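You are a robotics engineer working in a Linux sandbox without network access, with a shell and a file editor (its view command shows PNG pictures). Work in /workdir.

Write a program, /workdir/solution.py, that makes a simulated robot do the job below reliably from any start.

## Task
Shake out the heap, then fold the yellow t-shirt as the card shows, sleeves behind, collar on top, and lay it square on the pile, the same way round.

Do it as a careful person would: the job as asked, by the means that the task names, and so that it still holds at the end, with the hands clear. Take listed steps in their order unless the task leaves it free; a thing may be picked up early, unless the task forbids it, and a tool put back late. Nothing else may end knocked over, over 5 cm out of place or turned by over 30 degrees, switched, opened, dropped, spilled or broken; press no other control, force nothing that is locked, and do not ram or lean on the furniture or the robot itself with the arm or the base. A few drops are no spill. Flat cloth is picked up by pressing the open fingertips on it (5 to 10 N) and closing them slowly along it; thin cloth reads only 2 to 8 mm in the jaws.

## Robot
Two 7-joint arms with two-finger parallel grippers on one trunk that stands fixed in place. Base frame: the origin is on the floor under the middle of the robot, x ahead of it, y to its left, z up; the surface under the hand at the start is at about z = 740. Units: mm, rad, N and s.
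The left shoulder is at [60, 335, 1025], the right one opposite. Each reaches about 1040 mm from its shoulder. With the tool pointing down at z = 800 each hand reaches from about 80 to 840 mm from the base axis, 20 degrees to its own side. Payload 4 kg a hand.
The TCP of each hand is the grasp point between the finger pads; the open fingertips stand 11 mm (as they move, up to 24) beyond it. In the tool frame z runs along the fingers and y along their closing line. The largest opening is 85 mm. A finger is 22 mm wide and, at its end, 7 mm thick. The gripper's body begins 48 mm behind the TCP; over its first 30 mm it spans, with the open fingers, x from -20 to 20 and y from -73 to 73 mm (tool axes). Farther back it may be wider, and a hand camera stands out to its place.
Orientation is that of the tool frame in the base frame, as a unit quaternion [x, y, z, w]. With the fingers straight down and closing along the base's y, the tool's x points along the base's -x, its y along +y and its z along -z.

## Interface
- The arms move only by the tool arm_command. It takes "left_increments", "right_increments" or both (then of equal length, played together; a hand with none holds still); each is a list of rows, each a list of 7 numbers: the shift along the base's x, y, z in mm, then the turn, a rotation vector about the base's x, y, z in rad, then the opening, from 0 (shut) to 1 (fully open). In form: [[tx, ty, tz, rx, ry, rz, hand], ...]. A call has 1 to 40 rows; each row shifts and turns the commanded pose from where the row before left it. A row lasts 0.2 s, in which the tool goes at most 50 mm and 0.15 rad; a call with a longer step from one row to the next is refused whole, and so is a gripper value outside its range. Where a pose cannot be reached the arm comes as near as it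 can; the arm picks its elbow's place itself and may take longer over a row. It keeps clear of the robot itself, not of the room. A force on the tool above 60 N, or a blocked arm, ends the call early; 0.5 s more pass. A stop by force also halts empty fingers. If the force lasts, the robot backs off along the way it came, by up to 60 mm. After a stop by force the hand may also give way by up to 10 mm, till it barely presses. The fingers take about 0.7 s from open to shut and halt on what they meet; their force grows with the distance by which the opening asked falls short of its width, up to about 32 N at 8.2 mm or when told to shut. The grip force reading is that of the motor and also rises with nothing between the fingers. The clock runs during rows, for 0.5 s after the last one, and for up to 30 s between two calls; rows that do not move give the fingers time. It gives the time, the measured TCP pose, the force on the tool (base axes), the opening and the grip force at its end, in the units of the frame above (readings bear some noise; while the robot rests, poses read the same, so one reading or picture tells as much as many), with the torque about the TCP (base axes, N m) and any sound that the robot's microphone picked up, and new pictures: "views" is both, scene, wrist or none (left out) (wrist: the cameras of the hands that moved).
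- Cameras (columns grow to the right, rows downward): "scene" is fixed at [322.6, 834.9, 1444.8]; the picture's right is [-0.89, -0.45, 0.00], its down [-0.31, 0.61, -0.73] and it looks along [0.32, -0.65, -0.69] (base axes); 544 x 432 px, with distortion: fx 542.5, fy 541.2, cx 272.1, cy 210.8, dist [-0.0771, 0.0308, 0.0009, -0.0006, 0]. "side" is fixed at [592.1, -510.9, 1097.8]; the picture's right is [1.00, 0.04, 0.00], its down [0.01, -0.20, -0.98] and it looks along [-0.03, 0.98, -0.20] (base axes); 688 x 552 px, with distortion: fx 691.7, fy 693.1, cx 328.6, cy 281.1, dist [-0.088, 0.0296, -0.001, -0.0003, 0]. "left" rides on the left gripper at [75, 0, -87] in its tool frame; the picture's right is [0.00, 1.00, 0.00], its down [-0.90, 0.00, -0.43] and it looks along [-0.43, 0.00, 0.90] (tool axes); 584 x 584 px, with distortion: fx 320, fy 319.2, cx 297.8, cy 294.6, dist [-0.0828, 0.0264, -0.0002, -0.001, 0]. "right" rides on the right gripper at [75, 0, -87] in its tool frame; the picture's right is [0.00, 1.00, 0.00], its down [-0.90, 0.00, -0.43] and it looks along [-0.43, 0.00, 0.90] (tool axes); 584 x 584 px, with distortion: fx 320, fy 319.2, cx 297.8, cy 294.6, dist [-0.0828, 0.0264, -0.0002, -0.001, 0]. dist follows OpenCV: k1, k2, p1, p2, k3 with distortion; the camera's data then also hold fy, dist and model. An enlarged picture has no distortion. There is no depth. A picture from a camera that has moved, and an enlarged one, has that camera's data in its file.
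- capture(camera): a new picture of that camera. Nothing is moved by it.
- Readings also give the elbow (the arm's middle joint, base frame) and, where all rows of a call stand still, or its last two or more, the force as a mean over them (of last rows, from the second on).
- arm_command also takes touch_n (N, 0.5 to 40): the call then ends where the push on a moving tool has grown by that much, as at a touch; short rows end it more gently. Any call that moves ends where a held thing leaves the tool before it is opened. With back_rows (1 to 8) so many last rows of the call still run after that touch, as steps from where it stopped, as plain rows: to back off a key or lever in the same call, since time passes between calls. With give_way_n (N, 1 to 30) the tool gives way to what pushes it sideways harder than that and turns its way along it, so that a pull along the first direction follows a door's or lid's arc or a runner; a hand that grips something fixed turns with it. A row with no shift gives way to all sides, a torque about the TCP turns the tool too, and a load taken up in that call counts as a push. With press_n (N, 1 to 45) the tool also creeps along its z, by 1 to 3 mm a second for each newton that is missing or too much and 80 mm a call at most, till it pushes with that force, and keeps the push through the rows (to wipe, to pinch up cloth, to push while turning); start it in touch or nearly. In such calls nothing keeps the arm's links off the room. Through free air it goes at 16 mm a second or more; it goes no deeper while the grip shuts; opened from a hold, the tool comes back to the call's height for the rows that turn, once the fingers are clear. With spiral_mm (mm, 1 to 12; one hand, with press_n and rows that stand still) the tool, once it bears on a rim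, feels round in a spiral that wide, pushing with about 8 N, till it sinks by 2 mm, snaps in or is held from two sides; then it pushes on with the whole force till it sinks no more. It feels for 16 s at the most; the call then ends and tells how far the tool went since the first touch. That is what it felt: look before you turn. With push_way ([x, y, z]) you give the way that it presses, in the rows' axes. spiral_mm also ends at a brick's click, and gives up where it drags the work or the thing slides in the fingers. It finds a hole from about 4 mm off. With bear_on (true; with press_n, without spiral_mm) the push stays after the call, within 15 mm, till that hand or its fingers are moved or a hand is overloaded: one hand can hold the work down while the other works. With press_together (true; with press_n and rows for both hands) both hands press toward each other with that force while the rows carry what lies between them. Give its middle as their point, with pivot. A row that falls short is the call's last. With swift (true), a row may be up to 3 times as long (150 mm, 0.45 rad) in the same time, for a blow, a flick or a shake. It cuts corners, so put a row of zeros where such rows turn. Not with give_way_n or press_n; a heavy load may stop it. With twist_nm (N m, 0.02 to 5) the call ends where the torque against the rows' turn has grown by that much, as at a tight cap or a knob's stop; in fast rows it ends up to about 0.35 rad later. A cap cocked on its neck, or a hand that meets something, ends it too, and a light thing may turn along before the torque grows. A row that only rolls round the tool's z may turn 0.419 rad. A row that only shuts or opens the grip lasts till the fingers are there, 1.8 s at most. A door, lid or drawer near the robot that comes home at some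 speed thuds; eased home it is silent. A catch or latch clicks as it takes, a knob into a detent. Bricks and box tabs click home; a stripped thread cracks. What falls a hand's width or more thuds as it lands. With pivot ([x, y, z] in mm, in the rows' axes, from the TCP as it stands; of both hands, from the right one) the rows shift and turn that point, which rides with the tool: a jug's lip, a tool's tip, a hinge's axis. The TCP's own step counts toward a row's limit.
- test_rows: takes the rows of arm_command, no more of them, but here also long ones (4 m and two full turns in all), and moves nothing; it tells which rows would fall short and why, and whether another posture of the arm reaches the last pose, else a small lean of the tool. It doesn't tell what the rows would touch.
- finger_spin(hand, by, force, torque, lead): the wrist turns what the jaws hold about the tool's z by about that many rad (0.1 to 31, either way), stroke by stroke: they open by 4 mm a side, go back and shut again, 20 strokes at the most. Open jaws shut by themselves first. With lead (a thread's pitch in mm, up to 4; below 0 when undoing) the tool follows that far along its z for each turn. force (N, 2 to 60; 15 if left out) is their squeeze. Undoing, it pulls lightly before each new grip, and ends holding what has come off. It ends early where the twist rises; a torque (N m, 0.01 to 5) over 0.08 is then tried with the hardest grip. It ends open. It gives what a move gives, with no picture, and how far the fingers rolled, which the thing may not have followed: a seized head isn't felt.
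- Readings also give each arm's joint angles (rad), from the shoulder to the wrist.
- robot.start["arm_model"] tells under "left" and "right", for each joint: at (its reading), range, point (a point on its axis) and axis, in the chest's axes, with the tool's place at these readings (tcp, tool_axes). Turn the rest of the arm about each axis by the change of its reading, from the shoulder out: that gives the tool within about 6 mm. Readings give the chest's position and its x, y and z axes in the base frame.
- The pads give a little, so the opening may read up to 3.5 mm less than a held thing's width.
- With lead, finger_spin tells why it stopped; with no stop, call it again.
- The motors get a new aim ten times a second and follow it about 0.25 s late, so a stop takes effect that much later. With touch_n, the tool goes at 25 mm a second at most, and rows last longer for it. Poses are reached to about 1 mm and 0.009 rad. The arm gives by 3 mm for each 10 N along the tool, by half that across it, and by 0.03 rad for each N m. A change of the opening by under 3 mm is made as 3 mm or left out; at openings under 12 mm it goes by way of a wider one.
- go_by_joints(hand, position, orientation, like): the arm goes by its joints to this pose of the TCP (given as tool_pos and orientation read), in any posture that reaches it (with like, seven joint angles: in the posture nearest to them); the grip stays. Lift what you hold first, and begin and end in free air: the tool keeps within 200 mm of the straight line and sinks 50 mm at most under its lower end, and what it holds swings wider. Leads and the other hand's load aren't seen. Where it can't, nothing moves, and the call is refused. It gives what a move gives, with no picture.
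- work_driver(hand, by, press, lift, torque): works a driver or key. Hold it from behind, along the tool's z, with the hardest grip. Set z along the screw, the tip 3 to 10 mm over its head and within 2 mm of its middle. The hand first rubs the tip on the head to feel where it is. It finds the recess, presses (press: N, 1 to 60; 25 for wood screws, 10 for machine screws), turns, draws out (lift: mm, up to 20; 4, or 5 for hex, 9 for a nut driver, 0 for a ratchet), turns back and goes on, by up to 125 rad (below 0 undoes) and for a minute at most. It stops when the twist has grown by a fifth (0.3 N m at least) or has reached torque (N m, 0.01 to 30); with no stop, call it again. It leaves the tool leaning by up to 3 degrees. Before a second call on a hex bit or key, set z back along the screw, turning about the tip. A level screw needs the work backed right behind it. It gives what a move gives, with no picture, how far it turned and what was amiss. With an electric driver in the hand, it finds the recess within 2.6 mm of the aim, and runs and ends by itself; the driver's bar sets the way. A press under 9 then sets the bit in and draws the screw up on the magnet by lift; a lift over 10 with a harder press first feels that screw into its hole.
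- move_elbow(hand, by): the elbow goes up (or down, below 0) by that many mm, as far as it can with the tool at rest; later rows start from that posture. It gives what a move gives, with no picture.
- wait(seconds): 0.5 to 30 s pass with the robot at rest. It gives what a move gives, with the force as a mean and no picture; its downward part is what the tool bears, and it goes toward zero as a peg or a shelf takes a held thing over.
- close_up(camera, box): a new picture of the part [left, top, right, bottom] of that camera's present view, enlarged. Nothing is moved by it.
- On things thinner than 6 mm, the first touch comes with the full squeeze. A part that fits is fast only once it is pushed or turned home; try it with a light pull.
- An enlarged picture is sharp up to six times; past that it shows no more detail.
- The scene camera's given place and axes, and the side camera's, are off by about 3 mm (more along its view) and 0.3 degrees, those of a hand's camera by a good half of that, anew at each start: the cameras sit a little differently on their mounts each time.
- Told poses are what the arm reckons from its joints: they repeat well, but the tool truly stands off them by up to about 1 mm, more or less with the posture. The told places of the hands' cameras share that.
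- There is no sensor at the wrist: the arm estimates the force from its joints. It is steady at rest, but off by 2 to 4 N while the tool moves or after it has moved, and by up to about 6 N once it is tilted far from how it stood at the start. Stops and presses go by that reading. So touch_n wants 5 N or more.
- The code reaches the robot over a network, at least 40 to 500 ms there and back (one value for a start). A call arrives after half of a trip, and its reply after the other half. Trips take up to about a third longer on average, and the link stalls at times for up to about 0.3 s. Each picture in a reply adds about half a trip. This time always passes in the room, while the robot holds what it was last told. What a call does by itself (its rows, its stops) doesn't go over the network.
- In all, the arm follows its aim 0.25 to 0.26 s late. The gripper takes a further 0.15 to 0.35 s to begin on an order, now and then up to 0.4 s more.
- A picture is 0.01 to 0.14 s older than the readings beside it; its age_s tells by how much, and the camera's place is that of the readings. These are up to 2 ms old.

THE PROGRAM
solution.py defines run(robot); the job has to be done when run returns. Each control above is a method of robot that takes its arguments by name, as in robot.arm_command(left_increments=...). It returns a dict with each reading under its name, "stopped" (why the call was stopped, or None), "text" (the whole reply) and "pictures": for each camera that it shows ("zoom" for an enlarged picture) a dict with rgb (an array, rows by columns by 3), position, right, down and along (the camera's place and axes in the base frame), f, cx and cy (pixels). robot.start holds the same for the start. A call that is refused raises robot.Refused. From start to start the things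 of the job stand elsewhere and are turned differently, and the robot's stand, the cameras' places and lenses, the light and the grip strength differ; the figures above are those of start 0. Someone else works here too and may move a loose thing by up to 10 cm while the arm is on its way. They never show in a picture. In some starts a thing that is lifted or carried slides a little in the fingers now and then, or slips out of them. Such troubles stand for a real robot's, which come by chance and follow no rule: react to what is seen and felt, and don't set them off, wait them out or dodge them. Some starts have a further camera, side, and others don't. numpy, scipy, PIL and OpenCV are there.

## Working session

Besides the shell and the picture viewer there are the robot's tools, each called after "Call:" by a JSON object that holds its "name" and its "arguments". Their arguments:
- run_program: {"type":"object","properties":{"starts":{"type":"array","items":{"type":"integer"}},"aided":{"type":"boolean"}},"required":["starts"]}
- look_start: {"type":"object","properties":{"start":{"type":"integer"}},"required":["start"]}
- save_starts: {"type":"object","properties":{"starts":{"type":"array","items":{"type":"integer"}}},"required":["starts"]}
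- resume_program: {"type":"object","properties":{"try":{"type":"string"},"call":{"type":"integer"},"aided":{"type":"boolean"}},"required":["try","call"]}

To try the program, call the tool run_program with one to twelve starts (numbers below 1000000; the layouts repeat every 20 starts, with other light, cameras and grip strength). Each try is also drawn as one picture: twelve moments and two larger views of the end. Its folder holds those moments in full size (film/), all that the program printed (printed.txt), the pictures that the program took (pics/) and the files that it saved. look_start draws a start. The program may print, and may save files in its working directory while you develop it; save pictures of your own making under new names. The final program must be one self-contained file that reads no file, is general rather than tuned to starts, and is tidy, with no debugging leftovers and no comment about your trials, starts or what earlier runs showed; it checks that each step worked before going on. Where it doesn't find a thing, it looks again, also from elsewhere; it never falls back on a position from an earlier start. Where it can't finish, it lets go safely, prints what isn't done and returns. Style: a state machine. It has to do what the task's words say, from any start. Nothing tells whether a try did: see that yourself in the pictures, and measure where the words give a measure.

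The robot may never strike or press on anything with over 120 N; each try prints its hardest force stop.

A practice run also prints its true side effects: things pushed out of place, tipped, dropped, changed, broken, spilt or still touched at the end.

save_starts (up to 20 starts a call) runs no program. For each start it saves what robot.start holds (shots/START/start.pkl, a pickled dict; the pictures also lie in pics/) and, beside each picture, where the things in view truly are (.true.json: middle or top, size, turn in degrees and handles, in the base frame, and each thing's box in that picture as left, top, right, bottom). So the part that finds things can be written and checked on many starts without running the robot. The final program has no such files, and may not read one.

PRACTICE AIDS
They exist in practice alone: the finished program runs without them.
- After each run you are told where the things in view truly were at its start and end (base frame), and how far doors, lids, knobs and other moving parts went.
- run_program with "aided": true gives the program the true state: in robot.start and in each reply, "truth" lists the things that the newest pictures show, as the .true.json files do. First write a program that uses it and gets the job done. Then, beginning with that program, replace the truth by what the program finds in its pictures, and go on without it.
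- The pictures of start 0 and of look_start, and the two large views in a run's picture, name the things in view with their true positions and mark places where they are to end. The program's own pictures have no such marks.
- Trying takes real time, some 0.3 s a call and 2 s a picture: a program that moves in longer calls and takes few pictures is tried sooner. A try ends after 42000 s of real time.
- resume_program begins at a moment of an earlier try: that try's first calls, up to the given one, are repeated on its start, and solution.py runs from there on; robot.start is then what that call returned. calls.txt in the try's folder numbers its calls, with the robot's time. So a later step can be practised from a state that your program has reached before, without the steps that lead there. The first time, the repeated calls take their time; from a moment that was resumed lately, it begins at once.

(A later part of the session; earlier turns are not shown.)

```bash
cd /workdir && cat src/d_job.py
```

```text
# --------------------------------------------------------------------- job

SIDES = (-1, 1)                               # the robot's right, then its left
UPPER_HALF = np.arange(60.0, 221.0, 20.0)     # stations below the collar at which the width is read


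class State(enum.Enum):
    SURVEY = "find the pile, the card and the table's edge"
    ASSESS = "find the shirt"
    SHAKE = "shake out the heap"
    SPREAD = "lay the shirt flat, face down"
    FOLD_SLEEVE = "fold a side in with its sleeve"
    FOLD_CORNER = "fold a side in at the hem"
    FOLD_HEM = "fold the hem up to the collar"
    TURN_OVER = "turn the shirt over onto the pile"
    INSPECT = "check the shirt on the pile"
    STRAIGHTEN = "draw the shirt square on the pile"
    DONE = "done"


class GiveUp(Exception):
    """The job can't be finished."""


def both(frame, along, z, spacing, yaws, leans=((0.0, 0.0), (0.0, 0.0))):
    """Poses of the two hands side by side across the frame, the left one on its left."""
    return {hand: within_reach(hand, pose(frame.at(along, side * spacing / 2), z, yaw, lean))
            for hand, side, yaw, lean in zip(HANDS, (1, -1), yaws, leans)}


def at_height(points, z):
    return np.column_stack([points, np.full(len(points), z)])


class Job:
    MAX_VISITS = {State.SHAKE: 5, State.SPREAD: 8, State.TURN_OVER: 5}
    RIGHT_REST = pose((470, -150), 1020, 30, unit(30) * 5)
    TIP_GRIP = (50.0, 20.0)         # opening, and how far in from the edge the pinch is set
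    HEM_GRIP = (40.0, 16.0)
    CROSS_GRIP = (28.0, 10.0)
    SLEEVE_GRIP = (32.0, 10.0)
    CORNER_GRIP = (28.0, 8.0)
    STRIP_GRIP, STRIP_SPACING = (36.0, 13.0), 110.0
    PACKET_GRIP, PACKET_SPACING = (56.0, 16.0), 110.0
    NUDGE_GRIP = (36.0, 10.0)
    SHAKE_SPACING = 440.0
    SHAKE_PATH = ((165, 1175), (175, 1080), (310, 910), (450, 815), (570, 790))
    CARD_MARGIN = 10.0
    HALF_WIDTH = {-1: 92.0, 1: 86.0}
    SIDE_SLANT = 0.05
    SIDE_APEX = (0.42, 1.0)
    SIDE_RELEASE = 40.0
    SIDE_GIVE = 7.0
    CORNER_TURN, CORNER_OVER, CORNER_SHORT = 45.0, {-1: 12.0, 1: 12.0}, 16.0
    CORNER_APEX, CORNER_RELEASE = 48.0, (15.0, 26.0)
    HEM_FOLD, HEM_BEND = 218.0, 15.0
    HEM_RELEASE = (50.0, 14.0)
    PACKET_TILTS, PACKET_TOE = (-15.0, 20.0), 12.0
    PILE_LEAN, PILE_FAR, PILE_DIP, PILE_BOW, PILE_NEAR = 10.0, 150.0, 20.0, 30.0, -121.0
    PILE_RELEASE = (26.0, 30.0, 4.0)

    def __init__(self, robot):
        self.robot = robot
        self.arms = Arms(robot)
        self.visits = dict.fromkeys(State, 0)
        self.pile = self.pile_top = self.card = self.edge = None
        self.cloth = self.hem = self.top = self.look_again = None
        self.side = None
        self.corners_done = set()
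        self.face_up = self.face_known = False

    def run(self):
        steps = {State.SURVEY: self.survey, State.ASSESS: self.assess, State.SHAKE: self.shake,
                 State.SPREAD: self.spread, State.FOLD_SLEEVE: self.fold_sleeve,
                 State.FOLD_CORNER: self.fold_corner, State.FOLD_HEM: self.fold_hem,
                 State.TURN_OVER: self.turn_over, State.INSPECT: self.inspect,
                 State.STRAIGHTEN: self.straighten}
        state = State.SURVEY
        try:
            while state is not State.DONE:
                self.visits[state] += 1
                if self.visits[state] > self.MAX_VISITS.get(state, 16):
                    raise GiveUp("it was tried too often")
                try:
                    state = self.attempt(state, steps[state])
                except (Trouble, self.robot.Refused) as trouble:
                    print(f"Trouble in '{state.value}': {trouble}.")
                    self.put_down()
                    state = State.SURVEY if self.pile is None else State.ASSESS
        except GiveUp as reason:
            self.put_down()
            print(f"Not done: {state.value}, and what follows it: {reason}.")

    def attempt(self, state, step):
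        """Do a step and tell the next; a missed pinch is tried again after a new look."""
        try:
            return step()
        except Missed as missed:
            print(f"Missed in '{state.value}': {missed}.")
            if state in (State.SHAKE, State.SPREAD) or self.arms.misses > 3:
                return State.ASSESS
            self.look_again()
            return state

    def grip(self, usual):
        """Opening and inset of a pinch; each miss makes them larger."""
        return np.add(usual, np.multiply((6, 9), self.arms.misses % 4))

    # ---- looking

    def look(self, y=390.0, level=TABLE + 2):
        """The shirt, seen by the left hand's camera from above the table at that y, or from elsewhere."""
        self.look_again = partial(self.look, y, level)
        for point in ((492, y), (502, 600), (462, 150)):
            over = within_reach("left", pose(point, 1200, 0, (8, 0)))
            self.arms.move(Way({"left": over, "right": self.RIGHT_REST}, opening=FULL_OPENING))
            self.arms.unwind()
            cloth = Plan(self.arms.picture("left"), level).shirt()
            if cloth is not None:
                low, high = cloth.outline.min(0) - 40, cloth.outline.max(0) + 40
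                corners = list(itertools.product(*zip(low, high)))
                cloth = Plan(self.arms.picture("left", at_height(corners, level)), level).shirt()
            if cloth is not None:
                self.cloth = cloth
                return cloth
        raise GiveUp("the shirt isn't to be seen on the table")

    def view_pile(self, point):
        """An enlarged picture of the pile's place from above that point."""
        over = within_reach("right", pose(point - [58, 0], 1130, 0, (8, 0)))
        self.arms.move(Way({"right": over}, opening=FULL_OPENING))
        self.arms.unwind()
        corners = [self.pile.at(along, across) for along in (-170, 170) for across in (-170, 170)]
        return self.arms.picture("right", at_height(corners, self.pile_top))

    def find_pile(self):
        """Place, direction and height of the top shirt, from two views a step apart."""
        self.pile_top = self.pile_top or TABLE + 50
        for point in ((440, -60), (560, -200), (620, 20)):
            over = within_reach("right", pose(point, 1110, 0, (10, 0)))
            self.arms.move(Way({"right": over}, opening=FULL_OPENING))
            top = Plan(self.arms.picture("right"), self.pile_top).pile_top()
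            if top is None:
                continue
            self.pile = top.box(0)
            pictures = [self.view_pile(self.pile.origin + [0, step]) for step in (-130, 0)]
            tops = [Plan(picture, self.pile_top).pile_top() for picture in pictures]
            if None in tops:
                continue
            eyes = [np.asarray(picture["position"]) for picture in pictures]
            rays = [(top.middle - eye[:2]) / (eye[2] - self.pile_top) for top, eye in zip(tops, eyes)]
            self.pile_top += (tops[0].middle[1] - tops[1].middle[1]) / (rays[0][1] - rays[1][1])
            top = Plan(pictures[1], self.pile_top).pile_top()
            self.pile_top += 9      # the outline lies below the rounded top
            boxes = [top.box(about) for about in (0, 90, 180, 270)]
            self.pile = max((box for box in boxes if box.length > box.width), key=top.neckline)
            return
        self.pile = None
        raise GiveUp("the pile isn't to be seen")

    def level_at(self, point):
        return self.pile_top if self.pile.distance(point) < 30 else TABLE

    def free_depth(self, low, high):
        """The x up to which the table is free between these values of y."""
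        near = self.card[(self.card[:, 1] > low) & (self.card[:, 1] < high)]
        return near[:, 0].min(initial=850.0)

    def flat_place(self):
        """Where the hem is to lie: clear of card and pile, within reach, and the collar on the table."""
        board = Box(self.pile.origin, self.pile.angle, 255, 255)
        best = (math.inf, None)
        for angle, y in itertools.product(range(-20, 21, 2), range(300, 521, 10)):
            line = Frame(np.array([self.edge + 16.0, y]), angle)
            line.origin[1] -= 220 * line.ahead[1]
            along, across = line.local(self.card)
            room = along[abs(across) < SHIRT_WIDTH / 2 + 12].min(initial=math.inf) - self.CARD_MARGIN
            hem = Frame(line.at(min(room, SHIRT_LENGTH)), angle)
            tips = np.array([hem.at(SLEEVE_TIP[0] - SHIRT_LENGTH, side * SLEEVE_TIP[1]) for side in (-1, 1)])
            right_side = [tips[0], hem.at(-280, -210), *(hem.at(-s, -SHIRT_WIDTH / 2) for s in (0, 80, 160))]
            reach, wrist = (norm(hem.at(-15, across) - SHOULDERS["right"][:2]) for across in (-60, -325))
            overhang = self.edge - hem.at(-SHIRT_LENGTH)[0]
            cost = (0.5 * max(overhang + 15, 0) + 0.6 * max(overhang - 35, 0)
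                    + 0.8 * max(self.edge + 40 - tips[:, 0].min(), 0)
                    + 10 * max(25 - board.distance(right_side).min(), 0)
                    + 0.6 * max(wrist - 730, 0) + 10 * max(reach - 975, 0) + 0.4 * abs(angle) + 0.02 * y)
            if cost < best[0]:
                best = (cost, hem)
        return best[1]

    def find_top(self, hem):
        """The middle of the flat shirt's top edge, pointing down to the hem."""
        axis = self.cloth.middle_line(hem, np.arange(-230.0, -39.0, 10.0))
        along, across = axis.local(self.cloth.outline)
        points = [self.cloth.outline[np.argmin(np.where(abs(across - side * 55) < 35, along, 0))]
                  for side in (-1, 1)]
        neck = np.mean(points, 0)
        if neck[0] < self.edge + 2:
            return Frame(axis.at(-SHIRT_LENGTH + 5), axis.angle)
        return Frame(neck, heading(axis.at(-60) - neck))

    def lies_flat(self, hem):
        """Whether the shirt lies fully open, its hem away from the robot."""
        if abs(wrap(hem.angle)) > 30:
            return False
        top = self.find_top(hem)
        length = top.local(hem.origin)[0]
        body = self.cloth.sides(top, np.arange(210.0, length - 30, 10.0))
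        across = top.local(self.cloth.outline)[1]
        return (length > SHIRT_LENGTH - 50 and np.ptp(body, axis=1).min() > SHIRT_WIDTH - 30
                and min(across.max(), -across.min()) > SHIRT_WIDTH / 2 - 5)

    def shows_front(self, hem):
        """Whether the open shirt's deep front neckline is on top."""
        cloth, toward_top = self.cloth, Frame(hem.origin, hem.angle + 180)
        neck = hem.at(-SHIRT_LENGTH)
        if neck[0] < self.edge - 15:
            # A collar that droops over the table's edge shows only from the robot's side.
            self.arms.move(Way({"left": within_reach("left", pose((262, neck[1] + 30), 1000, 135))}))
            cloth = Plan(self.arms.picture("left"), TABLE + 2).shirt() or cloth
        return cloth.neckline(toward_top) > 0.52

    # ---- moving cloth

    def put_down(self):
        """Lay whatever is still held on the free part of the table, and lift the hands."""
        arms = self.arms
        for _ in range(3):
            try:
                held = [hand for hand in HANDS if arms.holds(hand)]
                idle = [hand for hand in HANDS if hand not in held]
                if idle:
                    arms.move(Way(arms.offset(idle), opening=40),
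                              Way({h: arms.offset([h], up=max(900 - arms.pose[h][2], 0))[h] for h in idle}))
                if held:
                    self.lay_loose(held)
                return
            except (Trouble, self.robot.Refused) as trouble:
                print(f"Trouble in putting the shirt down: {trouble}.")

    def lay_loose(self, held):
        arms = self.arms
        middle = np.mean([arms.pose[hand][:3] for hand in held], 0)
        if middle[2] > TABLE + 80 or self.pile.distance(middle[:2]) < 30:
            if len(held) == 1:
                aside = self.RIGHT_REST if held == ["left"] else pose((420, 700), 1100, 0)
                arms.move(Way({"right" if held == ["left"] else "left": aside}))
            arms.move(*(Way(arms.offset(held, place - middle[:2], z - middle[2]))
                        for place, z in ((middle[:2], 1150), (np.array([520, 230]), 1150),
                                         (np.array([520, 470]), TABLE + 40))))
        arms.let_go(held, 50)

    def shake_between(self, poses):
        """Flick what hangs from both hands to and fro."""
        back = {hand: shifted(target, (-70, 0)) for hand, target in poses.items()}
        self.arms.carry(*(Way(p, step=140) for p in (poses, back, back, poses, poses, back, back, poses, poses)),
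                        swift=True)

    def arc(self, goals, height, count):
        """Ways along an arch of that height from where the hands are."""
        ways = []
        for part in np.linspace(0, 1, count + 1)[1:]:
            share = 0.3 * (1 - math.cos(math.pi * part)) + 0.4 * part
            lift = height * math.sin(math.pi * part)
            start = self.arms.pose
            ways.append(Way({hand: within_reach(hand, shifted(start[hand] + (goal - start[hand]) * share, up=lift))
                             for hand, goal in goals.items()}))
        return ways

    def sideways_line(self, y):
        """A line along the table's free strip, with the left hand to go on its far side."""
        middle = min((self.edge + self.free_depth(170, 520)) / 2 - 12, 535)
        return Frame(np.array([middle, y]), -90)

    # ---- states

    def survey(self):
        self.arms.move(Way({"left": pose((492, 400), 1200, 0, (8, 0)), "right": self.RIGHT_REST},
                           opening=FULL_OPENING))
        plan = Plan(self.arms.picture("left"), TABLE)
        self.edge = plan.table_edge()
        self.card = plan.card()
        if self.card is None:
            self.card = np.empty((0, 2))
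        self.find_pile()
        if abs(wrap(self.pile.angle)) > 60:
            raise GiveUp("the pile points a way that the hands can't lay a shirt")
        return State.ASSESS

    def assess(self):
        cloth = self.look()
        hem = self.hem = cloth.hem()
        if hem is None:
            return State.SHAKE
        extent = -hem.local(cloth.outline)[0].min()
        short = extent < SHIRT_LENGTH - 80 and hem.at(-extent)[0] > self.edge + 10
        if not self.face_known:
            # A top that has flopped over and shows the front lies on the shirt's back.
            self.face_up = cloth.neckline(hem) < 0.4 if short else self.shows_front(hem)
        if self.face_up or short or not self.lies_flat(hem):
            return State.SPREAD
        self.top = self.find_top(hem)
        self.side, self.corners_done = -1, set()
        return State.FOLD_SLEEVE

    def shake(self):
        arms = self.arms
        self.face_known = False
        pairs = self.cloth.corner_pairs()
        if not pairs:
            raise GiveUp("the heap shows no corners to take it by")
        corners = sorted(pairs[(self.visits[State.SHAKE] - 1) // 2 % len(pairs)], key=lambda p: -p[1])
< truncated 14 characters > heading(corners[0] - corners[1])
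        yaw = line if line < 150 else line - 180
        opening, inset = self.grip(self.TIP_GRIP)
        points = [corners[0] - unit(line) * inset, corners[1] + unit(line) * inset]
        targets = {hand: pinch_pose(hand, point, self.level_at(point), yaw)
                   for hand, point in zip(HANDS, points)}
        arms.pinch(targets, opening, clearance=135)
        yaws = np.array([yaw + 90 - line, np.clip(targets["right"][3], -90, 100)])
        front = Frame(np.array([520.0, 380.0]), 0)
        spacing, high = min(norm(points[0] - points[1]) + 80, 400), 1185
        arms.move(Way(arms.offset(HANDS, up=50), step=25), Way(both(front, 0, high, spacing, yaws)))
        slack = arms.tension()
        while spacing < self.SHAKE_SPACING and arms.tension() - slack < 4.0:
            spacing = min(spacing + 50, self.SHAKE_SPACING)
            arms.move(Way(both(front, 0, high, spacing, yaws)))
        if arms.tension() - slack >= 4.0:
            spacing -= 25
        self.shake_between(both(front, 0, high, spacing, yaws))
        line = self.sideways_line(0)
        leans = (unit(0) * 20, unit(75) * 36)
        turned = yaws - [85, 0]
        arms.move(Way(both(Frame(line.at(-300), -45), 0, high, spacing, yaws - [45, 0], ((0, 0), leans[1]))),
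                  *(Way(both(line, -y, z, np.interp(z, (790, 910, 1080), (320, spacing - 20, spacing)), turned, leans))
                    for y, z in self.SHAKE_PATH))
        arms.let_go(HANDS, 60)
        return State.ASSESS

    def spread(self):
        arms, hem = self.arms, self.hem
        self.face_known = False
        place = self.flat_place()
        # Which hand takes which corner decides the face that comes to lie on top.
        crossed = self.face_up
        line = hem.angle + (-90 if crossed else 90)
        direct = abs(wrap(line - 90)) < 115
        if not direct:
            crossed, line = not crossed, line + 180
        line = 90 + wrap(line - 90)
        opening, inset = self.grip(self.CROSS_GRIP if crossed else self.HEM_GRIP)
        sides = np.array([-1, 1] if crossed else [1, -1])
        if crossed:
            # A pinch across the very corner turns over without leaving a band along the hem.
            outline = self.cloth.rounded(4)
            outward = [unit(hem.angle + side * 45) for side in sides]
            points = [outline[np.argmax(outline @ way)] - way * inset for way in outward]
            askew = sides * 45
            yaws = line - 180 * (line + askew > 165)
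            held, sweep = (inset + opening / 2) * 0.7 + 30, 30
            spacing = min(SHIRT_WIDTH - 1.41 * (inset + opening / 4), norm(points[0] - points[1]) + 10)
        else:
            yaws = np.full(2, line if line < 135 else line - 180)
            points = self.cloth.grip_points(hem, inset, np.ptp(self.cloth.sides(hem, [-25])) - 44)
            askew = np.array([0, 40 if line > 135 else 0])
            held, sweep = inset + opening / 2, 0
            spacing = norm(points[0] - points[1])
            spacing += np.clip(SHIRT_WIDTH - 48 - spacing, -4, 12)
        targets = {hand: pinch_pose(hand, point, TABLE, yaw)
                   for hand, point, yaw in zip(HANDS, points, yaws + askew)}
        arms.pinch(targets, opening)
        yaws = yaws + 90 - line
        start_yaws = np.array([targets[hand][3] for hand in HANDS])
        front = Frame(np.array([480.0, 370.0]), 0)
        halfway = Frame((np.mean(points, 0) + [520, 370]) / 2, 0.4 * (line - 90))
        arms.move(Way(arms.offset(HANDS, up=40), step=20),
                  Way(both(halfway, 0, 930, spacing, 0.4 * start_yaws + 0.6 * yaws, ((0, 0), unit(60) * 20))),
                  Way(both(front, 0, 1220, spacing, yaws)))
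        self.shake_between(both(front, 0, 1220, spacing, yaws))
        if not direct:
            line = self.sideways_line(230)
            arms.move(*(Way(both(line, along, z, spacing, yaws - 90))
                        for along, z in ((-200, 1210), (-260, 1120), (-230, 950), (0, TABLE + 25))))
            arms.let_go(HANDS, opening)
            self.face_up, self.face_known = self.face_up != crossed, True
            return State.ASSESS
        behind = Frame(place.at((self.edge - 55 - place.origin[0]) / place.ahead[0]), 0)
        yaws_there, leans = yaws + place.angle, (place.ahead * 20, (0, 0))
        end = Way(both(place, -held, TABLE + 12, spacing, yaws_there, leans), step=25)
        arms.carry(Way(both(behind, 0, 1200, spacing, yaws)), Way(both(behind, 0, 1050, spacing, yaws)),
                   Way(both(place, -held - 60, 800, spacing, yaws_there, leans), step=110), end, swift=True)
        arms.let_go(HANDS, opening, place.ahead * sweep)
        return State.ASSESS

    def reach(self, side, stations):
        """How far out that side of the shirt lies, at these distances below its top."""
        return side * self.cloth.sides(self.top, stations)[:, max(side, 0)]

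    def strip_width(self):
        return float(np.median(self.reach(-1, UPPER_HALF) + self.reach(1, UPPER_HALF)))

    def hem_corner(self, side):
        """The outermost point of that side near the hem, and how far out it lies."""
        outline = self.cloth.rounded(6)
        outline = outline[self.top.local(outline)[0] > 280]
        if not len(outline):
            raise Trouble("the shirt no longer lies at full length")
        corner = outline[np.argmax(outline @ (self.top.left * side + 0.2 * self.top.ahead))]
        return corner, side * self.top.local(corner)[1]

    def next_fold(self):
        """Look, and tell what is still to be folded in."""
        self.look()
        for self.side in SIDES:
            if self.reach(self.side, UPPER_HALF[:5]).max() > FOLDED_WIDTH / 2 + 40:
                return State.FOLD_SLEEVE
        self.top.origin = self.cloth.middle_line(self.top, UPPER_HALF).at(140) - 140 * self.top.ahead
        width = self.strip_width()
        if abs(width - FOLDED_WIDTH) > 50:
            raise Trouble("the sides didn't fold in to the card's width")
        for self.side in SIDES:
            if self.hem_corner(self.side)[1] - width / 2 > (40 if self.side in self.corners_done else 5):
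                return State.FOLD_CORNER
        self.top = self.cloth.middle_line(self.top, UPPER_HALF)
        return State.FOLD_HEM

    def carry_edge(self, ways, opening, sweep=(0.0, 0.0)):
        """Carry what the left hand holds and let go; the next look tells if it slipped out early."""
        with contextlib.suppress(Slipped):
            self.arms.move(*ways)
        self.arms.let_go(["left"], opening, sweep)
        return self.next_fold()

    def fold_sleeve(self):
        """Carry the sleeve across; the side follows it most of the way to the hem."""
        top, side = self.top, self.side
        out = top.left * side
        opening, inset = self.grip(self.SLEEVE_GRIP)
        board = Box(self.pile.origin, self.pile.angle, 250, 250)
        outline = self.cloth.rounded(10)
        outline = outline[(top.local(outline)[0] < 200) & (outline[:, 0] > self.edge + 25)]
        point = outline[np.argmax(outline @ out)] - out * inset
        while board.distance(point + out * opening / 2) < 18:
            point -= out * 3
        self.arms.pinch({"left": pinch_pose("left", point, TABLE, top.angle)}, opening)
        radius = side * top.local(point)[1] - self.HALF_WIDTH[side] - self.SIDE_GIVE
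        across = -2 * radius * (out + top.ahead * self.SIDE_SLANT)
        share, rise = self.SIDE_APEX
        path = ((0.3 * share, 0.65 * rise * radius), (share, rise * radius), (1, self.SIDE_RELEASE))
        return self.carry_edge([Way({"left": pose(point + across * part, TABLE + z, top.angle)}, step=28)
                                for part, z in path], opening)

    def fold_corner(self):
        top, side = self.top, self.side
        out = top.left * side
        opening, inset = self.grip(self.CORNER_GRIP)
        corner, reach = self.hem_corner(side)
        self.arms.pinch({"left": pinch_pose("left", corner - out * inset, TABLE, top.angle, 28)}, opening)
        self.corners_done.add(side)
        length = self.cloth.ends(top, 0, 40)[1]
        across = (self.strip_width() - min(reach + 20, SHIRT_WIDTH / 2) + inset + opening / 2 + 2
                  - self.CORNER_OVER[side])
        height, sweep = self.CORNER_RELEASE
        goal = pose(top.at(length - self.CORNER_SHORT, side * across), TABLE + height,
                    top.angle + side * self.CORNER_TURN, top.ahead * 22 + out * 35)
        return self.carry_edge(self.arc({"left": goal}, self.CORNER_APEX, 8), opening, -out * sweep)

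    def fold_hem(self):
        arms, top = self.arms, self.top
        opening, inset = self.grip(self.STRIP_GRIP)
        points = self.cloth.grip_points(top, inset, self.STRIP_SPACING)
        targets = {hand: pinch_pose(hand, point, TABLE + 3, top.angle + 90, tilt)
                   for hand, point, tilt in zip(HANDS, points, self.PACKET_TILTS)}
        arms.pinch(targets, opening)
        height, sweep = self.HEM_RELEASE
        held_at = top.local(np.mean(points, 0))[0] - opening / 2
        goals = {}
        for hand, side, tilt in zip(HANDS, (1, -1), self.PACKET_TILTS):
            place = top.at(2 * self.HEM_FOLD - held_at + self.HEM_BEND, side * (self.STRIP_SPACING / 2 - 1))
            yaw = 2 * (top.angle + 90) - targets[hand][3]
            goals[hand] = within_reach(hand, pose(place, TABLE + height, yaw, unit(yaw) * tilt))
        try:
            arms.carry(*self.arc(goals, 145 - height / 2, 12))
        except Slipped as slipped:
            print(f"The hem slipped and is laid back: {slipped}.")
            back = {hand: shifted(target, top.ahead * -opening / 2, 15) for hand, target in targets.items()}
            arms.move(*self.arc(back, 0.3 * norm(back["left"][:2] - arms.pose["left"][:2]), 12))
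            arms.let_go(HANDS, opening, top.ahead * 15)
            return self.next_fold()
        arms.let_go(HANDS, opening, top.ahead * -sweep)
        cloth = self.look(top.at(FOLDED_LENGTH)[1], TABLE + 14)
        if abs(cloth.box(top.angle).length - FOLDED_LENGTH) > 60:
            raise Trouble("the hem didn't come to lie at the collar")
        return State.TURN_OVER

    def take_fold(self, toward_fold, level, grip, thickness=1.0):
        """Pinch the packet's fold with both hands; tells its middle line and the hands' poses."""
        opening, inset = grip
        fold = self.cloth.ends(toward_fold, 0, 50)[1]
        axis = self.cloth.middle_line(toward_fold, fold - np.arange(20.0, 171.0, 10.0))
        points = sorted(self.cloth.grip_points(axis, inset, self.PACKET_SPACING), key=lambda p: -p[1])
        targets = {hand: pinch_pose(hand, point, level, wrap(axis.angle, 180) + 90, tilt)
                   for hand, point, tilt in zip(HANDS, points, self.PACKET_TILTS)}
        self.arms.pinch(targets, opening, thickness=thickness)
        return axis, targets

    def turn_over(self):
        """Lift the packet by its fold and draw it onto the pile from the far side."""
        self.find_pile()
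        arms, pile, level = self.arms, self.pile, TABLE + 8
        opening, inset = self.PACKET_GRIP
        axis, targets = self.take_fold(self.top, level, self.PACKET_GRIP, 1.0 if arms.misses else 4.0)
        left, right = (targets[hand][:2] for hand in HANDS)
        grip = Frame((left + right) / 2, wrap(axis.angle, 180))
        tilts = np.array([targets[hand][4:] @ grip.left for hand in HANDS])
        skew = (left - right) @ axis.ahead
        held = inset + opening / 2
        hanging = FOLDED_LENGTH + 10 - held
        high = self.pile_top + hanging + 35

        def over(frame, along, z, collar, toe=1.0, lean=0.0):
            """The hands' poses with the collar lying behind (-1), below (0) or ahead of them (1)."""
            leans = [frame.left * tilt + frame.ahead * lean
                     for tilt in tilts + np.array([-1, 1]) * self.PACKET_TOE * toe]
            poses = both(frame, along, z, self.PACKET_SPACING, [frame.angle + 90] * 2, leans)
            # Each hand keeps its own distance from the collar, so that the shirt hangs plumb.
            turn = math.pi / 2 * collar
            return {hand: shifted(poses[hand], frame.ahead * -math.sin(turn) * side * skew / 2,
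                                  math.cos(turn) * side * skew / 2) for hand, side in zip(HANDS, (1, -1))}

        arms.carry(Way(over(grip, -8, level + 37, -1, 0), step=18), Way(over(grip, -50, level + 132, -0.5, 0.5)),
                   Way(over(grip, -70, high, 0)), Way(over(pile, self.PILE_FAR, high, 0), step=35))
        self.hovering()
        # The ends dip behind the pile; its edge then draws both halves taut.
        height, sweep, rise = self.PILE_RELEASE
        first, last = np.array([self.PILE_FAR, hanging - self.PILE_DIP]), np.array([held + self.PILE_NEAR, height])
        ways = []
        for part in np.linspace(0, 1, 9):
            along, z = first + (last - first) * part + [0, 0.63 * self.PILE_BOW * math.sin(math.pi * part)]
            ways.append(Way(over(pile, along, self.pile_top + z, part, 1 - part, self.PILE_LEAN * part), step=20))
        arms.carry(*ways)
        arms.let_go(HANDS, opening, pile.ahead * -sweep, rise)
        return State.INSPECT

    def hovering(self):
        pass

    def look_on_pile(self):
        self.look_again = self.look_on_pile
        self.arms.move(Way({"left": pose((600, 400), 1000, 45)}, opening=FULL_OPENING))
        self.cloth = Plan(self.view_pile(self.pile.origin), self.pile_top + 16).shirt()
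        if self.cloth is None:
            raise Trouble("the shirt isn't on the pile")
        return self.cloth

    def inspect(self):
        cloth = self.look_on_pile()
        box = cloth.box(self.pile.angle)
        along, across = self.pile.local(box.origin)
        turn = wrap(box.angle - self.pile.angle)
        print(f"On the pile: {box.width:.0f} x {box.length:.0f}, at {along:.0f}, {across:.0f},"
              f" turn {turn:.0f}; neck {cloth.neckline(self.pile):.2f}.")
        if max(abs(along), abs(across), 2 * abs(turn)) > 8 and self.visits[State.STRAIGHTEN] < 2:
            return State.STRAIGHTEN
        return State.DONE

    def straighten(self):
        """Take the shirt by its fold and draw it to the pile's middle."""
        arms, pile = self.arms, self.pile
        box = self.cloth.box(pile.angle)
        grip = self.grip(self.NUDGE_GRIP)
        _, targets = self.take_fold(Frame(box.origin, box.angle + 180), self.pile_top + 10, grip)
        goal, turn = Frame(pile.at(7), pile.angle), wrap(pile.angle - box.angle)
        goals = {hand: pose(goal.at(*box.local(target[:2])), arms.pose[hand][2] + 10, target[3] + turn, target[4:])
                 for hand, target in targets.items()}
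        arms.move(Way(arms.offset(HANDS, up=10), step=10), Way(goals, step=6), Way(goals))
        arms.let_go(HANDS, grip[0], pile.ahead * -16, 4)
        return State.INSPECT


def run(robot):
    Job(robot).run()
```

```bash
cd /workdir && cat src/b_vision.py
```

```text
# ------------------------------------------------------------------ vision

PLAN_ORIGIN = np.array([150.0, -350.0])     # plan views: rows are x, columns y, 1 mm each
PLAN_SHAPE = (850, 1350)


def project(picture, points):
    offset = np.asarray(points, np.float32) - np.float32(picture["position"])
    depth = np.maximum(offset @ np.float32(picture["along"]), 1.0)
    u = offset @ np.float32(picture["right"]) / depth
    v = offset @ np.float32(picture["down"]) / depth
    if picture.get("dist") is not None:
        k1, k2, p1, p2 = (float(k) for k in picture["dist"][:4])
        r2 = np.minimum(u * u + v * v, 3.0)
        gain = 1 + k1 * r2 + k2 * r2 * r2
        u, v = (u * gain + 2 * p1 * u * v + p2 * (r2 + 2 * u * u),
                v * gain + p1 * (r2 + 2 * v * v) + 2 * p2 * u * v)
    pixels = [picture["f"] * u + picture["cx"], picture.get("fy", picture["f"]) * v + picture["cy"]]
    return np.stack(pixels, -1).astype(np.float32)


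def largest_patch(mask):
    """The mask's largest patch, without specks and holes."""
    mask = cv2.morphologyEx(mask.astype(np.uint8), cv2.MORPH_OPEN, np.ones((3, 3), np.uint8))
    contours, _ = cv2.findContours(mask, cv2.RETR_EXTERNAL, cv2.CHAIN_APPROX_NONE)
    patch = np.zeros_like(mask)
    if contours:
        cv2.drawContours(patch, [max(contours, key=cv2.contourArea)], -1, 1, -1)
    return patch


def outline_of(mask):
    contours, _ = cv2.findContours(mask, cv2.RETR_EXTERNAL, cv2.CHAIN_APPROX_NONE)
    return max(contours, key=len)[:, 0, ::-1] + PLAN_ORIGIN


def disc(radius):
    return cv2.getStructuringElement(cv2.MORPH_ELLIPSE, (2 * radius + 1,) * 2)


class Plan:
    """A picture redrawn as seen from straight above, true to scale at one height."""

    def __init__(self, picture, height):
        rows, columns = np.indices(PLAN_SHAPE, np.float32)
        points = np.dstack([rows + PLAN_ORIGIN[0], columns + PLAN_ORIGIN[1], rows * 0 + height])
        self.rgb = cv2.remap(np.float32(picture["rgb"]), project(picture, points), None,
                             cv2.INTER_LINEAR)
        red, green, blue = np.moveaxis(cv2.GaussianBlur(self.rgb, (0, 0), 1.3), -1, 0)
        self.brightness = (red + green + blue) / 3
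        self.hue = (green - blue) / np.maximum(red - blue, 10)
        self.warmth = (red - blue) / np.maximum(np.maximum(red, blue), 20)
        self.warm = (self.warmth > 0.3) & (red > 25)

    def wood(self, channel):
        return float(np.percentile(channel[self.warm], 25)) if self.warm.any() else 0.5

    def shirt(self):
        """The yellow cloth, told from the browner table by its hue."""
        wood = self.wood(self.hue)
        yellow = self.hue[self.warm & (self.hue > wood + 0.12)]
        if len(yellow) < 4000:
            return None
        mask = largest_patch(self.warm & (self.hue > (wood + 0.02 + np.median(yellow)) / 2))
        return Cloth(mask, self.rgb) if mask.sum() > 8000 else None

    def pile_top(self):
        mask = largest_patch((self.warmth < -0.25) & (self.brightness > 20))
        return Cloth(mask, self.rgb) if mask.sum() > 15000 else None

    def card(self):
        """Outline points of the white card; those nearest the robot are its foot."""
        pale = (abs(self.warmth) < 0.6 * self.wood(self.warmth))
        pale &= self.brightness > 1.3 * self.wood(self.brightness)
        pale[:int(600 - PLAN_ORIGIN[0])] = False
        mask = largest_patch(cv2.morphologyEx(pale.astype(np.uint8), cv2.MORPH_CLOSE, disc(3)))
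        return outline_of(mask)[::4] if mask.sum() > 1500 else None

    def table_edge(self):
        """The x of the table's near edge: the strongest step that runs all along y."""
        first, last = (int(x - PLAN_ORIGIN[0]) for x in (270, 440))
        columns = slice(int(150 - PLAN_ORIGIN[1]), int(750 - PLAN_ORIGIN[1]))
        colour = np.dstack([self.hue * 3, self.warmth, np.log(self.brightness + 5)])
        colour = ndimage.uniform_filter1d(colour[first - 2:last + 2, columns], 15, axis=1)
        steps = np.median(np.linalg.norm(colour[4:] - colour[:-4], axis=2), axis=1)
        return PLAN_ORIGIN[0] + first + float(np.argmax(steps))


class Cloth:
    """The silhouette of a garment in a plan view, and what can be read from it."""

    def __init__(self, mask, rgb):
        self.mask, self.rgb = mask, rgb
        self.outline = outline_of(mask)
        self.points = np.argwhere(mask[::4, ::4]) * 4 + PLAN_ORIGIN
        self.middle = self.points.mean(0)
        self.area = float(mask.sum())

    def rounded(self, radius):
        """The outline without tips too slim for a fingertip."""
        return outline_of(largest_patch(cv2.morphologyEx(self.mask, cv2.MORPH_OPEN, disc(radius))))

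    def sides(self, frame, stations):
        """Rows of the right and the left edge at these distances along the frame."""
        along, across = frame.local(self.outline)
        slices = [across[abs(along - station) < 3] for station in stations]
        return np.array([(s.min(), s.max()) if len(s) else (0.0, 0.0) for s in slices])

    def ends(self, frame, across, band=9.0):
        """The rear and the front edge on the line that far to the left of the frame."""
        along, lateral = frame.local(self.outline)
        near = along[abs(lateral - across) < band]
        near = near if len(near) else along
        return np.median(near[near < near.min() + 12]), np.median(near[near > near.max() - 12])

    def middle_line(self, frame, stations):
        """That frame, moved to lie midway between the edges at these distances along it."""
        slope, offset = np.polyfit(stations, self.sides(frame, stations).mean(1), 1)
        return Frame(frame.at(0, offset), frame.angle + math.degrees(math.atan(slope)))

    def grip_points(self, frame, inset, spacing):
        """A left and a right point on the front edge, about its middle."""
        middle = self.sides(frame, [self.ends(frame, 0, 50)[1] - 28]).mean()
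        return [frame.at(self.ends(frame, across)[1] - inset, across)
                for across in (middle + spacing / 2, middle - spacing / 2)]

    def box(self, about):
        """The smallest rectangle round the garment, pointing nearest to that angle."""
        centre, size, angle = cv2.minAreaRect(np.float32(self.outline))
        quarters = round(wrap(about - angle) / 90)
        length, width = size[::-1] if quarters % 2 else size
        return Box(np.array(centre), wrap(angle + 90 * quarters), length, width)

    def corner_pairs(self):
        """Pairs of corners that stick out, the widest apart first."""
        outline = self.rounded(5)
        hull = cv2.convexHull(np.float32(outline))
        corners = cv2.approxPolyDP(hull, 8, True)[:, 0].astype(float)
        pairs = sorted(itertools.combinations(corners, 2), key=lambda p: -norm(p[0] - p[1]))
        return [pair for pair in pairs if norm(pair[0] - pair[1]) > 150]

    def hem(self):
        """The middle of the hem, facing out, if the shirt's lower part lies open."""
        depth, best = 120.0, (0.0, None)
        for angle in range(0, 360, 2):
            frame = Frame(self.middle, angle)
            along, across = frame.local(self.points)
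            front = np.percentile(along, 99) + 2
            across = across[along > front - depth]
            middle = np.percentile(across, [3, 97]).mean()
            inside = np.count_nonzero(abs(across - middle) < SHIRT_WIDTH / 2)
            overlap = inside / (SHIRT_WIDTH * depth / 16 + len(across) - inside)
            if overlap > best[0]:
                best = (overlap, Frame(frame.at(front, middle), angle))
        overlap, frame = best
        if overlap < 0.86:
            return None
        stations = np.arange(-120.0, 121.0, 20.0)
        slope, front = np.polyfit(stations, [self.ends(frame, s)[1] for s in stations], 1)
        middle = self.sides(frame, [front - 35]).mean()
        return Frame(frame.at(front, middle), wrap(frame.angle - math.degrees(math.atan(slope))))

    def neckline(self, frame):
        """How clearly (0 to 1) a front neckline shows that opens along the frame, on its line."""
        low, high = (np.int32(f(self.outline, 0) - PLAN_ORIGIN) for f in (np.min, np.max))
        window = np.s_[low[0]:high[0] + 1, low[1]:high[1] + 1]
        light = np.log(self.rgb[window][..., :2].sum(-1) + 8)
        inner = cv2.erode(self.mask, disc(4))[window]
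        xx, xy, yy = (ndimage.gaussian_filter(light, 1.6, order=o) for o in ((2, 0), (1, 1), (0, 2)))
        grain = np.median(abs(xx + yy)[inner > 0])
        seams = {}
        for angle in round(frame.angle) + np.arange(110, 251, 5):
            c, s = unit(angle)
            dark = (c * c * xx + 2 * c * s * xy + s * s * yy) / grain
            seams[angle] = np.pad(ndimage.maximum_filter(np.clip(dark / 3 - 0.5, 0, 1) * inner, 5), 80)
        height, width = light.shape
        centres = np.dstack(np.indices(light.shape)) + low + PLAN_ORIGIN
        near_line = abs(frame.local(centres)[1]) < 45
        best = 0.0
        for radius in (52, 56, 60, 64, 68):
            arc = []
            for angle, seam in seams.items():
                row, column = np.int32(np.round(unit(angle) * radius)) + 80
                arc.append(seam[row:row + height, column:column + width][near_line])
            thirds = [part.mean(0) for part in np.array_split(np.array(arc), 3)]
            best = max(best, float(np.min(thirds, 0).max(initial=0)))
        return best
```

```bash
cd /workdir && ls dev && cat dev/w.py && cat dev/exp_base.py && cat dev/exp10.py && cat dev/build.sh && python3 dev/w.py 014 80,82,87,88,92,84,81,85,89,91,98,99 "fold_hem_leftzoom:-1:754,inspect_rightzoom:0:816" out/b.png 6 150 150 0.85
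```

```text
build.sh
cam.py
dry3.py
exp10.py
exp5.py
exp6.py
exp7.py
exp8.py
exp9.py
exp_base.py
exp_t.py
fake.py
fake2.py
lg.py
lib0.py
lib1.py
lib2.py
mk_layouts.py
mont.py
ov.py
p1.py
p2.py
p3.py
raw.py
sheet.py
sol.py
st.py
t_axis.py
t_edges.py
t_hang.py
t_hang2.py
t_place.py
t_place2.py
t_place3.py
t_seg.py
t_side.py
t_strip.py
t_track.py
t_vis.py
v.py
w.py
# python3 dev/w.py RUN ks pattern:index:z[,pattern:index:z..] out cols halfx halfy scale  -> views centred on the yellow cloth
import sys,glob,pickle; sys.path.insert(0,'/workdir/dev'); import ov,numpy as np,cv2
a=sys.argv; run,ks,pats,out,cols=a[1:6]; hx,hy,s=int(a[6]),int(a[7]),float(a[8]); ims=[]
for k in ks.split(','):
    for pt in pats.split(','):
        p,i,z=pt.split(':'); fs=sorted(glob.glob(f'/workdir/runs/{run}_start{k}/*{p}.pkl')); i=int(i); z=float(z)
        if not -len(fs)<=i<len(fs): ims.append(np.zeros((10,10,3),np.uint8)); continue
        P=pickle.load(open(fs[i],'rb')); im=ov.ortho(P,250,900,-250,750,.25,z).astype(float); r,g,b=np.moveaxis(im,-1,0)
        m=((g-b)/np.maximum(r-b,10)>.68)&((r-b)/np.maximum(r,20)>.4)&(r>40); m=cv2.morphologyEx(m.astype(np.uint8),cv2.MORPH_OPEN,np.ones((3,3)))
        q=np.argwhere(m); c=(q.min(0)+q.max(0))/2 if len(q) else np.array([80,90]); cx,cy=int(900-c[0]*4),int(750-c[1]*4)
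        ims.append(ov.view(fs[i],(cx-hx,cx+hx,cy-hy,cy+hy),s,z))
ov.grid(ims,int(cols),out)


# ======== development layer (not part of the final program)
import time, pickle, sys, traceback
_T0=time.time(); _LOG=open('log.txt','w')
def say(*a): print(*a,file=_LOG,flush=True)
PILES= {0: (511.0, -29.0, -2.0), 1: (505.0, -7.0, 11.0), 2: (613.0, -4.0, 10.0), 3: (615.0, -6.0, -17.0), 4: (536.0, -6.0, -7.0), 5: (559.0, -3.0, 3.0), 6: (596.0, -9.0, 17.0), 7: (606.0, -1.0, 24.0), 8: (575.0, -2.0, -9.0), 9: (626.0, -36.0, 3.0), 10: (632.0, -5.0, 14.0), 11: (600.0, -15.0, 16.0), 12: (507.0, -3.0, 5.0), 13: (526.0, -3.0, 15.0), 14: (575.0, -8.0, -20.0), 15: (593.0, -19.0, 15.0), 16: (594.0, -1.0, -8.0), 17: (609.0, -15.0, 2.0), 18: (607.0, -14.0, 7.0), 19: (552.0, -5.0, -7.0)}
def which(p): return min(PILES,key=lambda k:norm(np.subtract(PILES[k],(*p.origin,p.angle))*[1,1,2]))
def _where():
    f=sys._getframe(2); names=[]
    while f:
        n=f.f_code.co_name
        if n not in('send','move','run','attempt','carry_edge','carry','next_fold','<genexpr>','<listcomp>','<module>','picture','run_exp') and 'self' in f.f_locals and type(f.f_locals['self']).__name__ in('Job','Arms','Exp') and n not in names: names.append(n)
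        f=f.f_back
    return '.'.join(names[::-1])
class Spy:
    def __init__(s,r): s.r=r; s.start=r.start; s.Refused=r.Refused; s.n=0; s.calls=0; s.last=r.start; s.job=None
    def __getattr__(s,n): return getattr(s.r,n)
    def arm_command(s,**kw):
        l=s.last=s.r.arm_command(**kw); s.calls+=1
        def tip(h):
            z=Rotation.from_quat(l[h+'_orientation']).apply(UP); return np.round(np.array(l[h+'_tool_pos'])+22*z).astype(int).tolist()
        say(f"[{_where()}] #{s.calls} t={l['time_s']:.0f} real={time.time()-_T0:.0f}",*[f"{h[0]}:{tip(h)} F{np.round(l[h+'_wrist_force']).astype(int).tolist()} w{l[h+'_grip_width']:.1f} g{l[h+'_grip_force']:.0f} J{np.round(l[h+'_joint angles'],1).tolist()}".replace(', ',',') for h in HANDS if h+'_increments' in kw])
        if s.job is not None and 'press_n' not in kw:
            for h in HANDS:
                if h+'_increments' in kw and len(kw[h+'_increments'])<40:
                    P=s.job.arms.pose[h]; e=norm(np.array(tip(h))-P[:3]); a=(Rotation.from_quat(l[h+'_orientation'])*rotation_of(P).inv()).magnitude()
                    if e>11 or a>.06: say('     ! off',h,round(e),round(a,2),np.round(P).astype(int).tolist(),l[h+'_joint angles'])
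        for ln in l['text'].split('\n'):
            if ln and not ln.startswith(('time_s','left_','right_','chest','left joints','right joints')): say('     >',ln[:300])
        return l
    def go_by_joints(s,**kw):
        say('     go_by_joints',kw['hand'],s.last[kw['hand']+'_joint angles']); l=s.last=s.r.go_by_joints(**kw); s.calls+=1; say('       ->',l[kw['hand']+'_joint angles'],l[kw['hand']+'_tool_pos'],l['stopped']); return l
    def wait(s,seconds): s.calls+=1; say('     wait'); return s.r.wait(seconds=seconds)
    def keep(s,r,key,name):
        s.n+=1; s.calls+=1; nm=f'{s.n:02d}_{name}'
        with open(nm+'.pkl','wb') as f: pickle.dump({**r['pictures'][key],'truth':r.get('truth')},f)
        for t in r.get('truth') or []:
            if 'yellow' in t['name'] and key=='zoom' and 'survey' not in name: say('     truth',nm,{k:(np.round(v).astype(int).tolist() if isinstance(v,list) else v) for k,v in t.items() if k in('top_z','own_corners','neck','lies_open','corners')})
        return r
    def capture(s,camera): return s.keep(s.r.capture(camera=camera),camera,_where().split('.')[0]+'_'+camera)
    def close_up(s,camera,box): return s.keep(s.r.close_up(camera=camera,box=box),'zoom',_where().split('.')[0]+'_'+camera+'zoom')
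def rr(f): return None if f is None else (np.round(f.origin).astype(int).tolist(),round(float(f.angle),1))+((round(f.length),round(f.width)) if isinstance(f,Box) else ())


VAR={ # layout: overrides
 0:dict(SIDE_SLANT=.10),
 2:dict(PILE_LEAN=30),
 7:dict(SIDE_SLANT=.10,PILE_LEAN=30),
 8:dict(PILE_BOW=0,PILE_LEAN=20),
 12:dict(PILE_DIP=35),
 1:dict(),
 5:dict(SIDE_SLANT=.10,PILE_RELEASE=(26,40,4)),
 9:dict(PILE_BOW=0,PILE_LEAN=30),
 11:dict(SIDE_SLANT=.10,PILE_DIP=35,PILE_LEAN=20),
 18:dict(PILE_RELEASE=(34,34,0)),
 19:dict(PILE_BOW=0),
 4:dict(PILE_LEAN=0,PILE_RELEASE=(26,40,4)),
}
class Exp(Job):
    MAX_VISITS={State.SHAKE:2,State.SPREAD:3,State.FOLD_SLEEVE:5,State.FOLD_CORNER:5,State.TURN_OVER:3}
    def __init__(self,robot):
        Job.__init__(self,robot); A=self.arms; p0,l0=A.pinch,A.let_go
        def pinch(t,o,**kw):
            say('     targets',{h:np.round(v).astype(int).tolist() for h,v in t.items()}); return p0(t,o,**kw)
        def let_go(*a,**kw):
            if self.visits[State.TURN_OVER]: self.snap('side','left')
            return l0(*a,**kw)
        A.pinch,A.let_go=pinch,let_go
    def snap(self,*cams):
        for c in cams:
            try: self.robot.capture(camera=c)
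            except self.robot.Refused: pass
    def edges(self): return self.cloth.sides(self.top,np.arange(20.,421,40)).round().astype(int).T.tolist()
    def survey(self):
        s=Job.survey(self); k=which(self.pile); v=VAR.get(k,{}); say('     layout',k,v)
        for a,b in v.items(): setattr(self,a,b)
        say('     pile',rr(self.pile),round(self.pile_top,1),'edge',self.edge,'place',rr(self.flat_place())); return s
    def assess(self):
        if self.visits[State.FOLD_HEM]: self.look(); raise GiveUp('exp end')
        s=Job.assess(self); say('     assess',s.name,'hem',rr(self.hem),'face_up',self.face_up,'top',rr(self.top))
        return s
    def fold_sleeve(self):
        say('     sleeve',self.side,self.edges()); return Job.fold_sleeve(self)
    def fold_corner(self):
        say('     corner',self.side,'top',rr(self.top),self.edges()); return Job.fold_corner(self)
    def fold_hem(self):
        say('     strip top',rr(self.top),self.edges())
        s=Job.fold_hem(self); say('     packet',rr(self.cloth.box(self.top.angle))); return s
    def hovering(self):
        say('     pile',rr(self.pile),round(self.pile_top,1)); self.snap('left','side')
    def inspect(self):
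        s=Job.inspect(self); self.view_pile(self.pile.origin+[0,-90])
        return State.DONE if self.visits[State.STRAIGHTEN] else s
_nk=Cloth.neckline
def _neckline(self,frame):
    v=_nk(self,frame); say('     neckline',round(v,2),round(frame.angle)); return v
Cloth.neckline=_neckline
def run(robot):
    j=Exp(Spy(robot)); j.robot.job=j
    try: j.run()
    except Exception: say(traceback.format_exc()); print('CRASH',traceback.format_exc()[-60:])
#!/bin/bash
cd /workdir; cat src/a_head.py src/b_vision.py src/c_arms.py src/d_job.py > ${OUT:-solution.py}
if [ -n "$1" ]; then cat dev/exp_base.py dev/$1.py >> ${OUT:-solution.py}; fi
```

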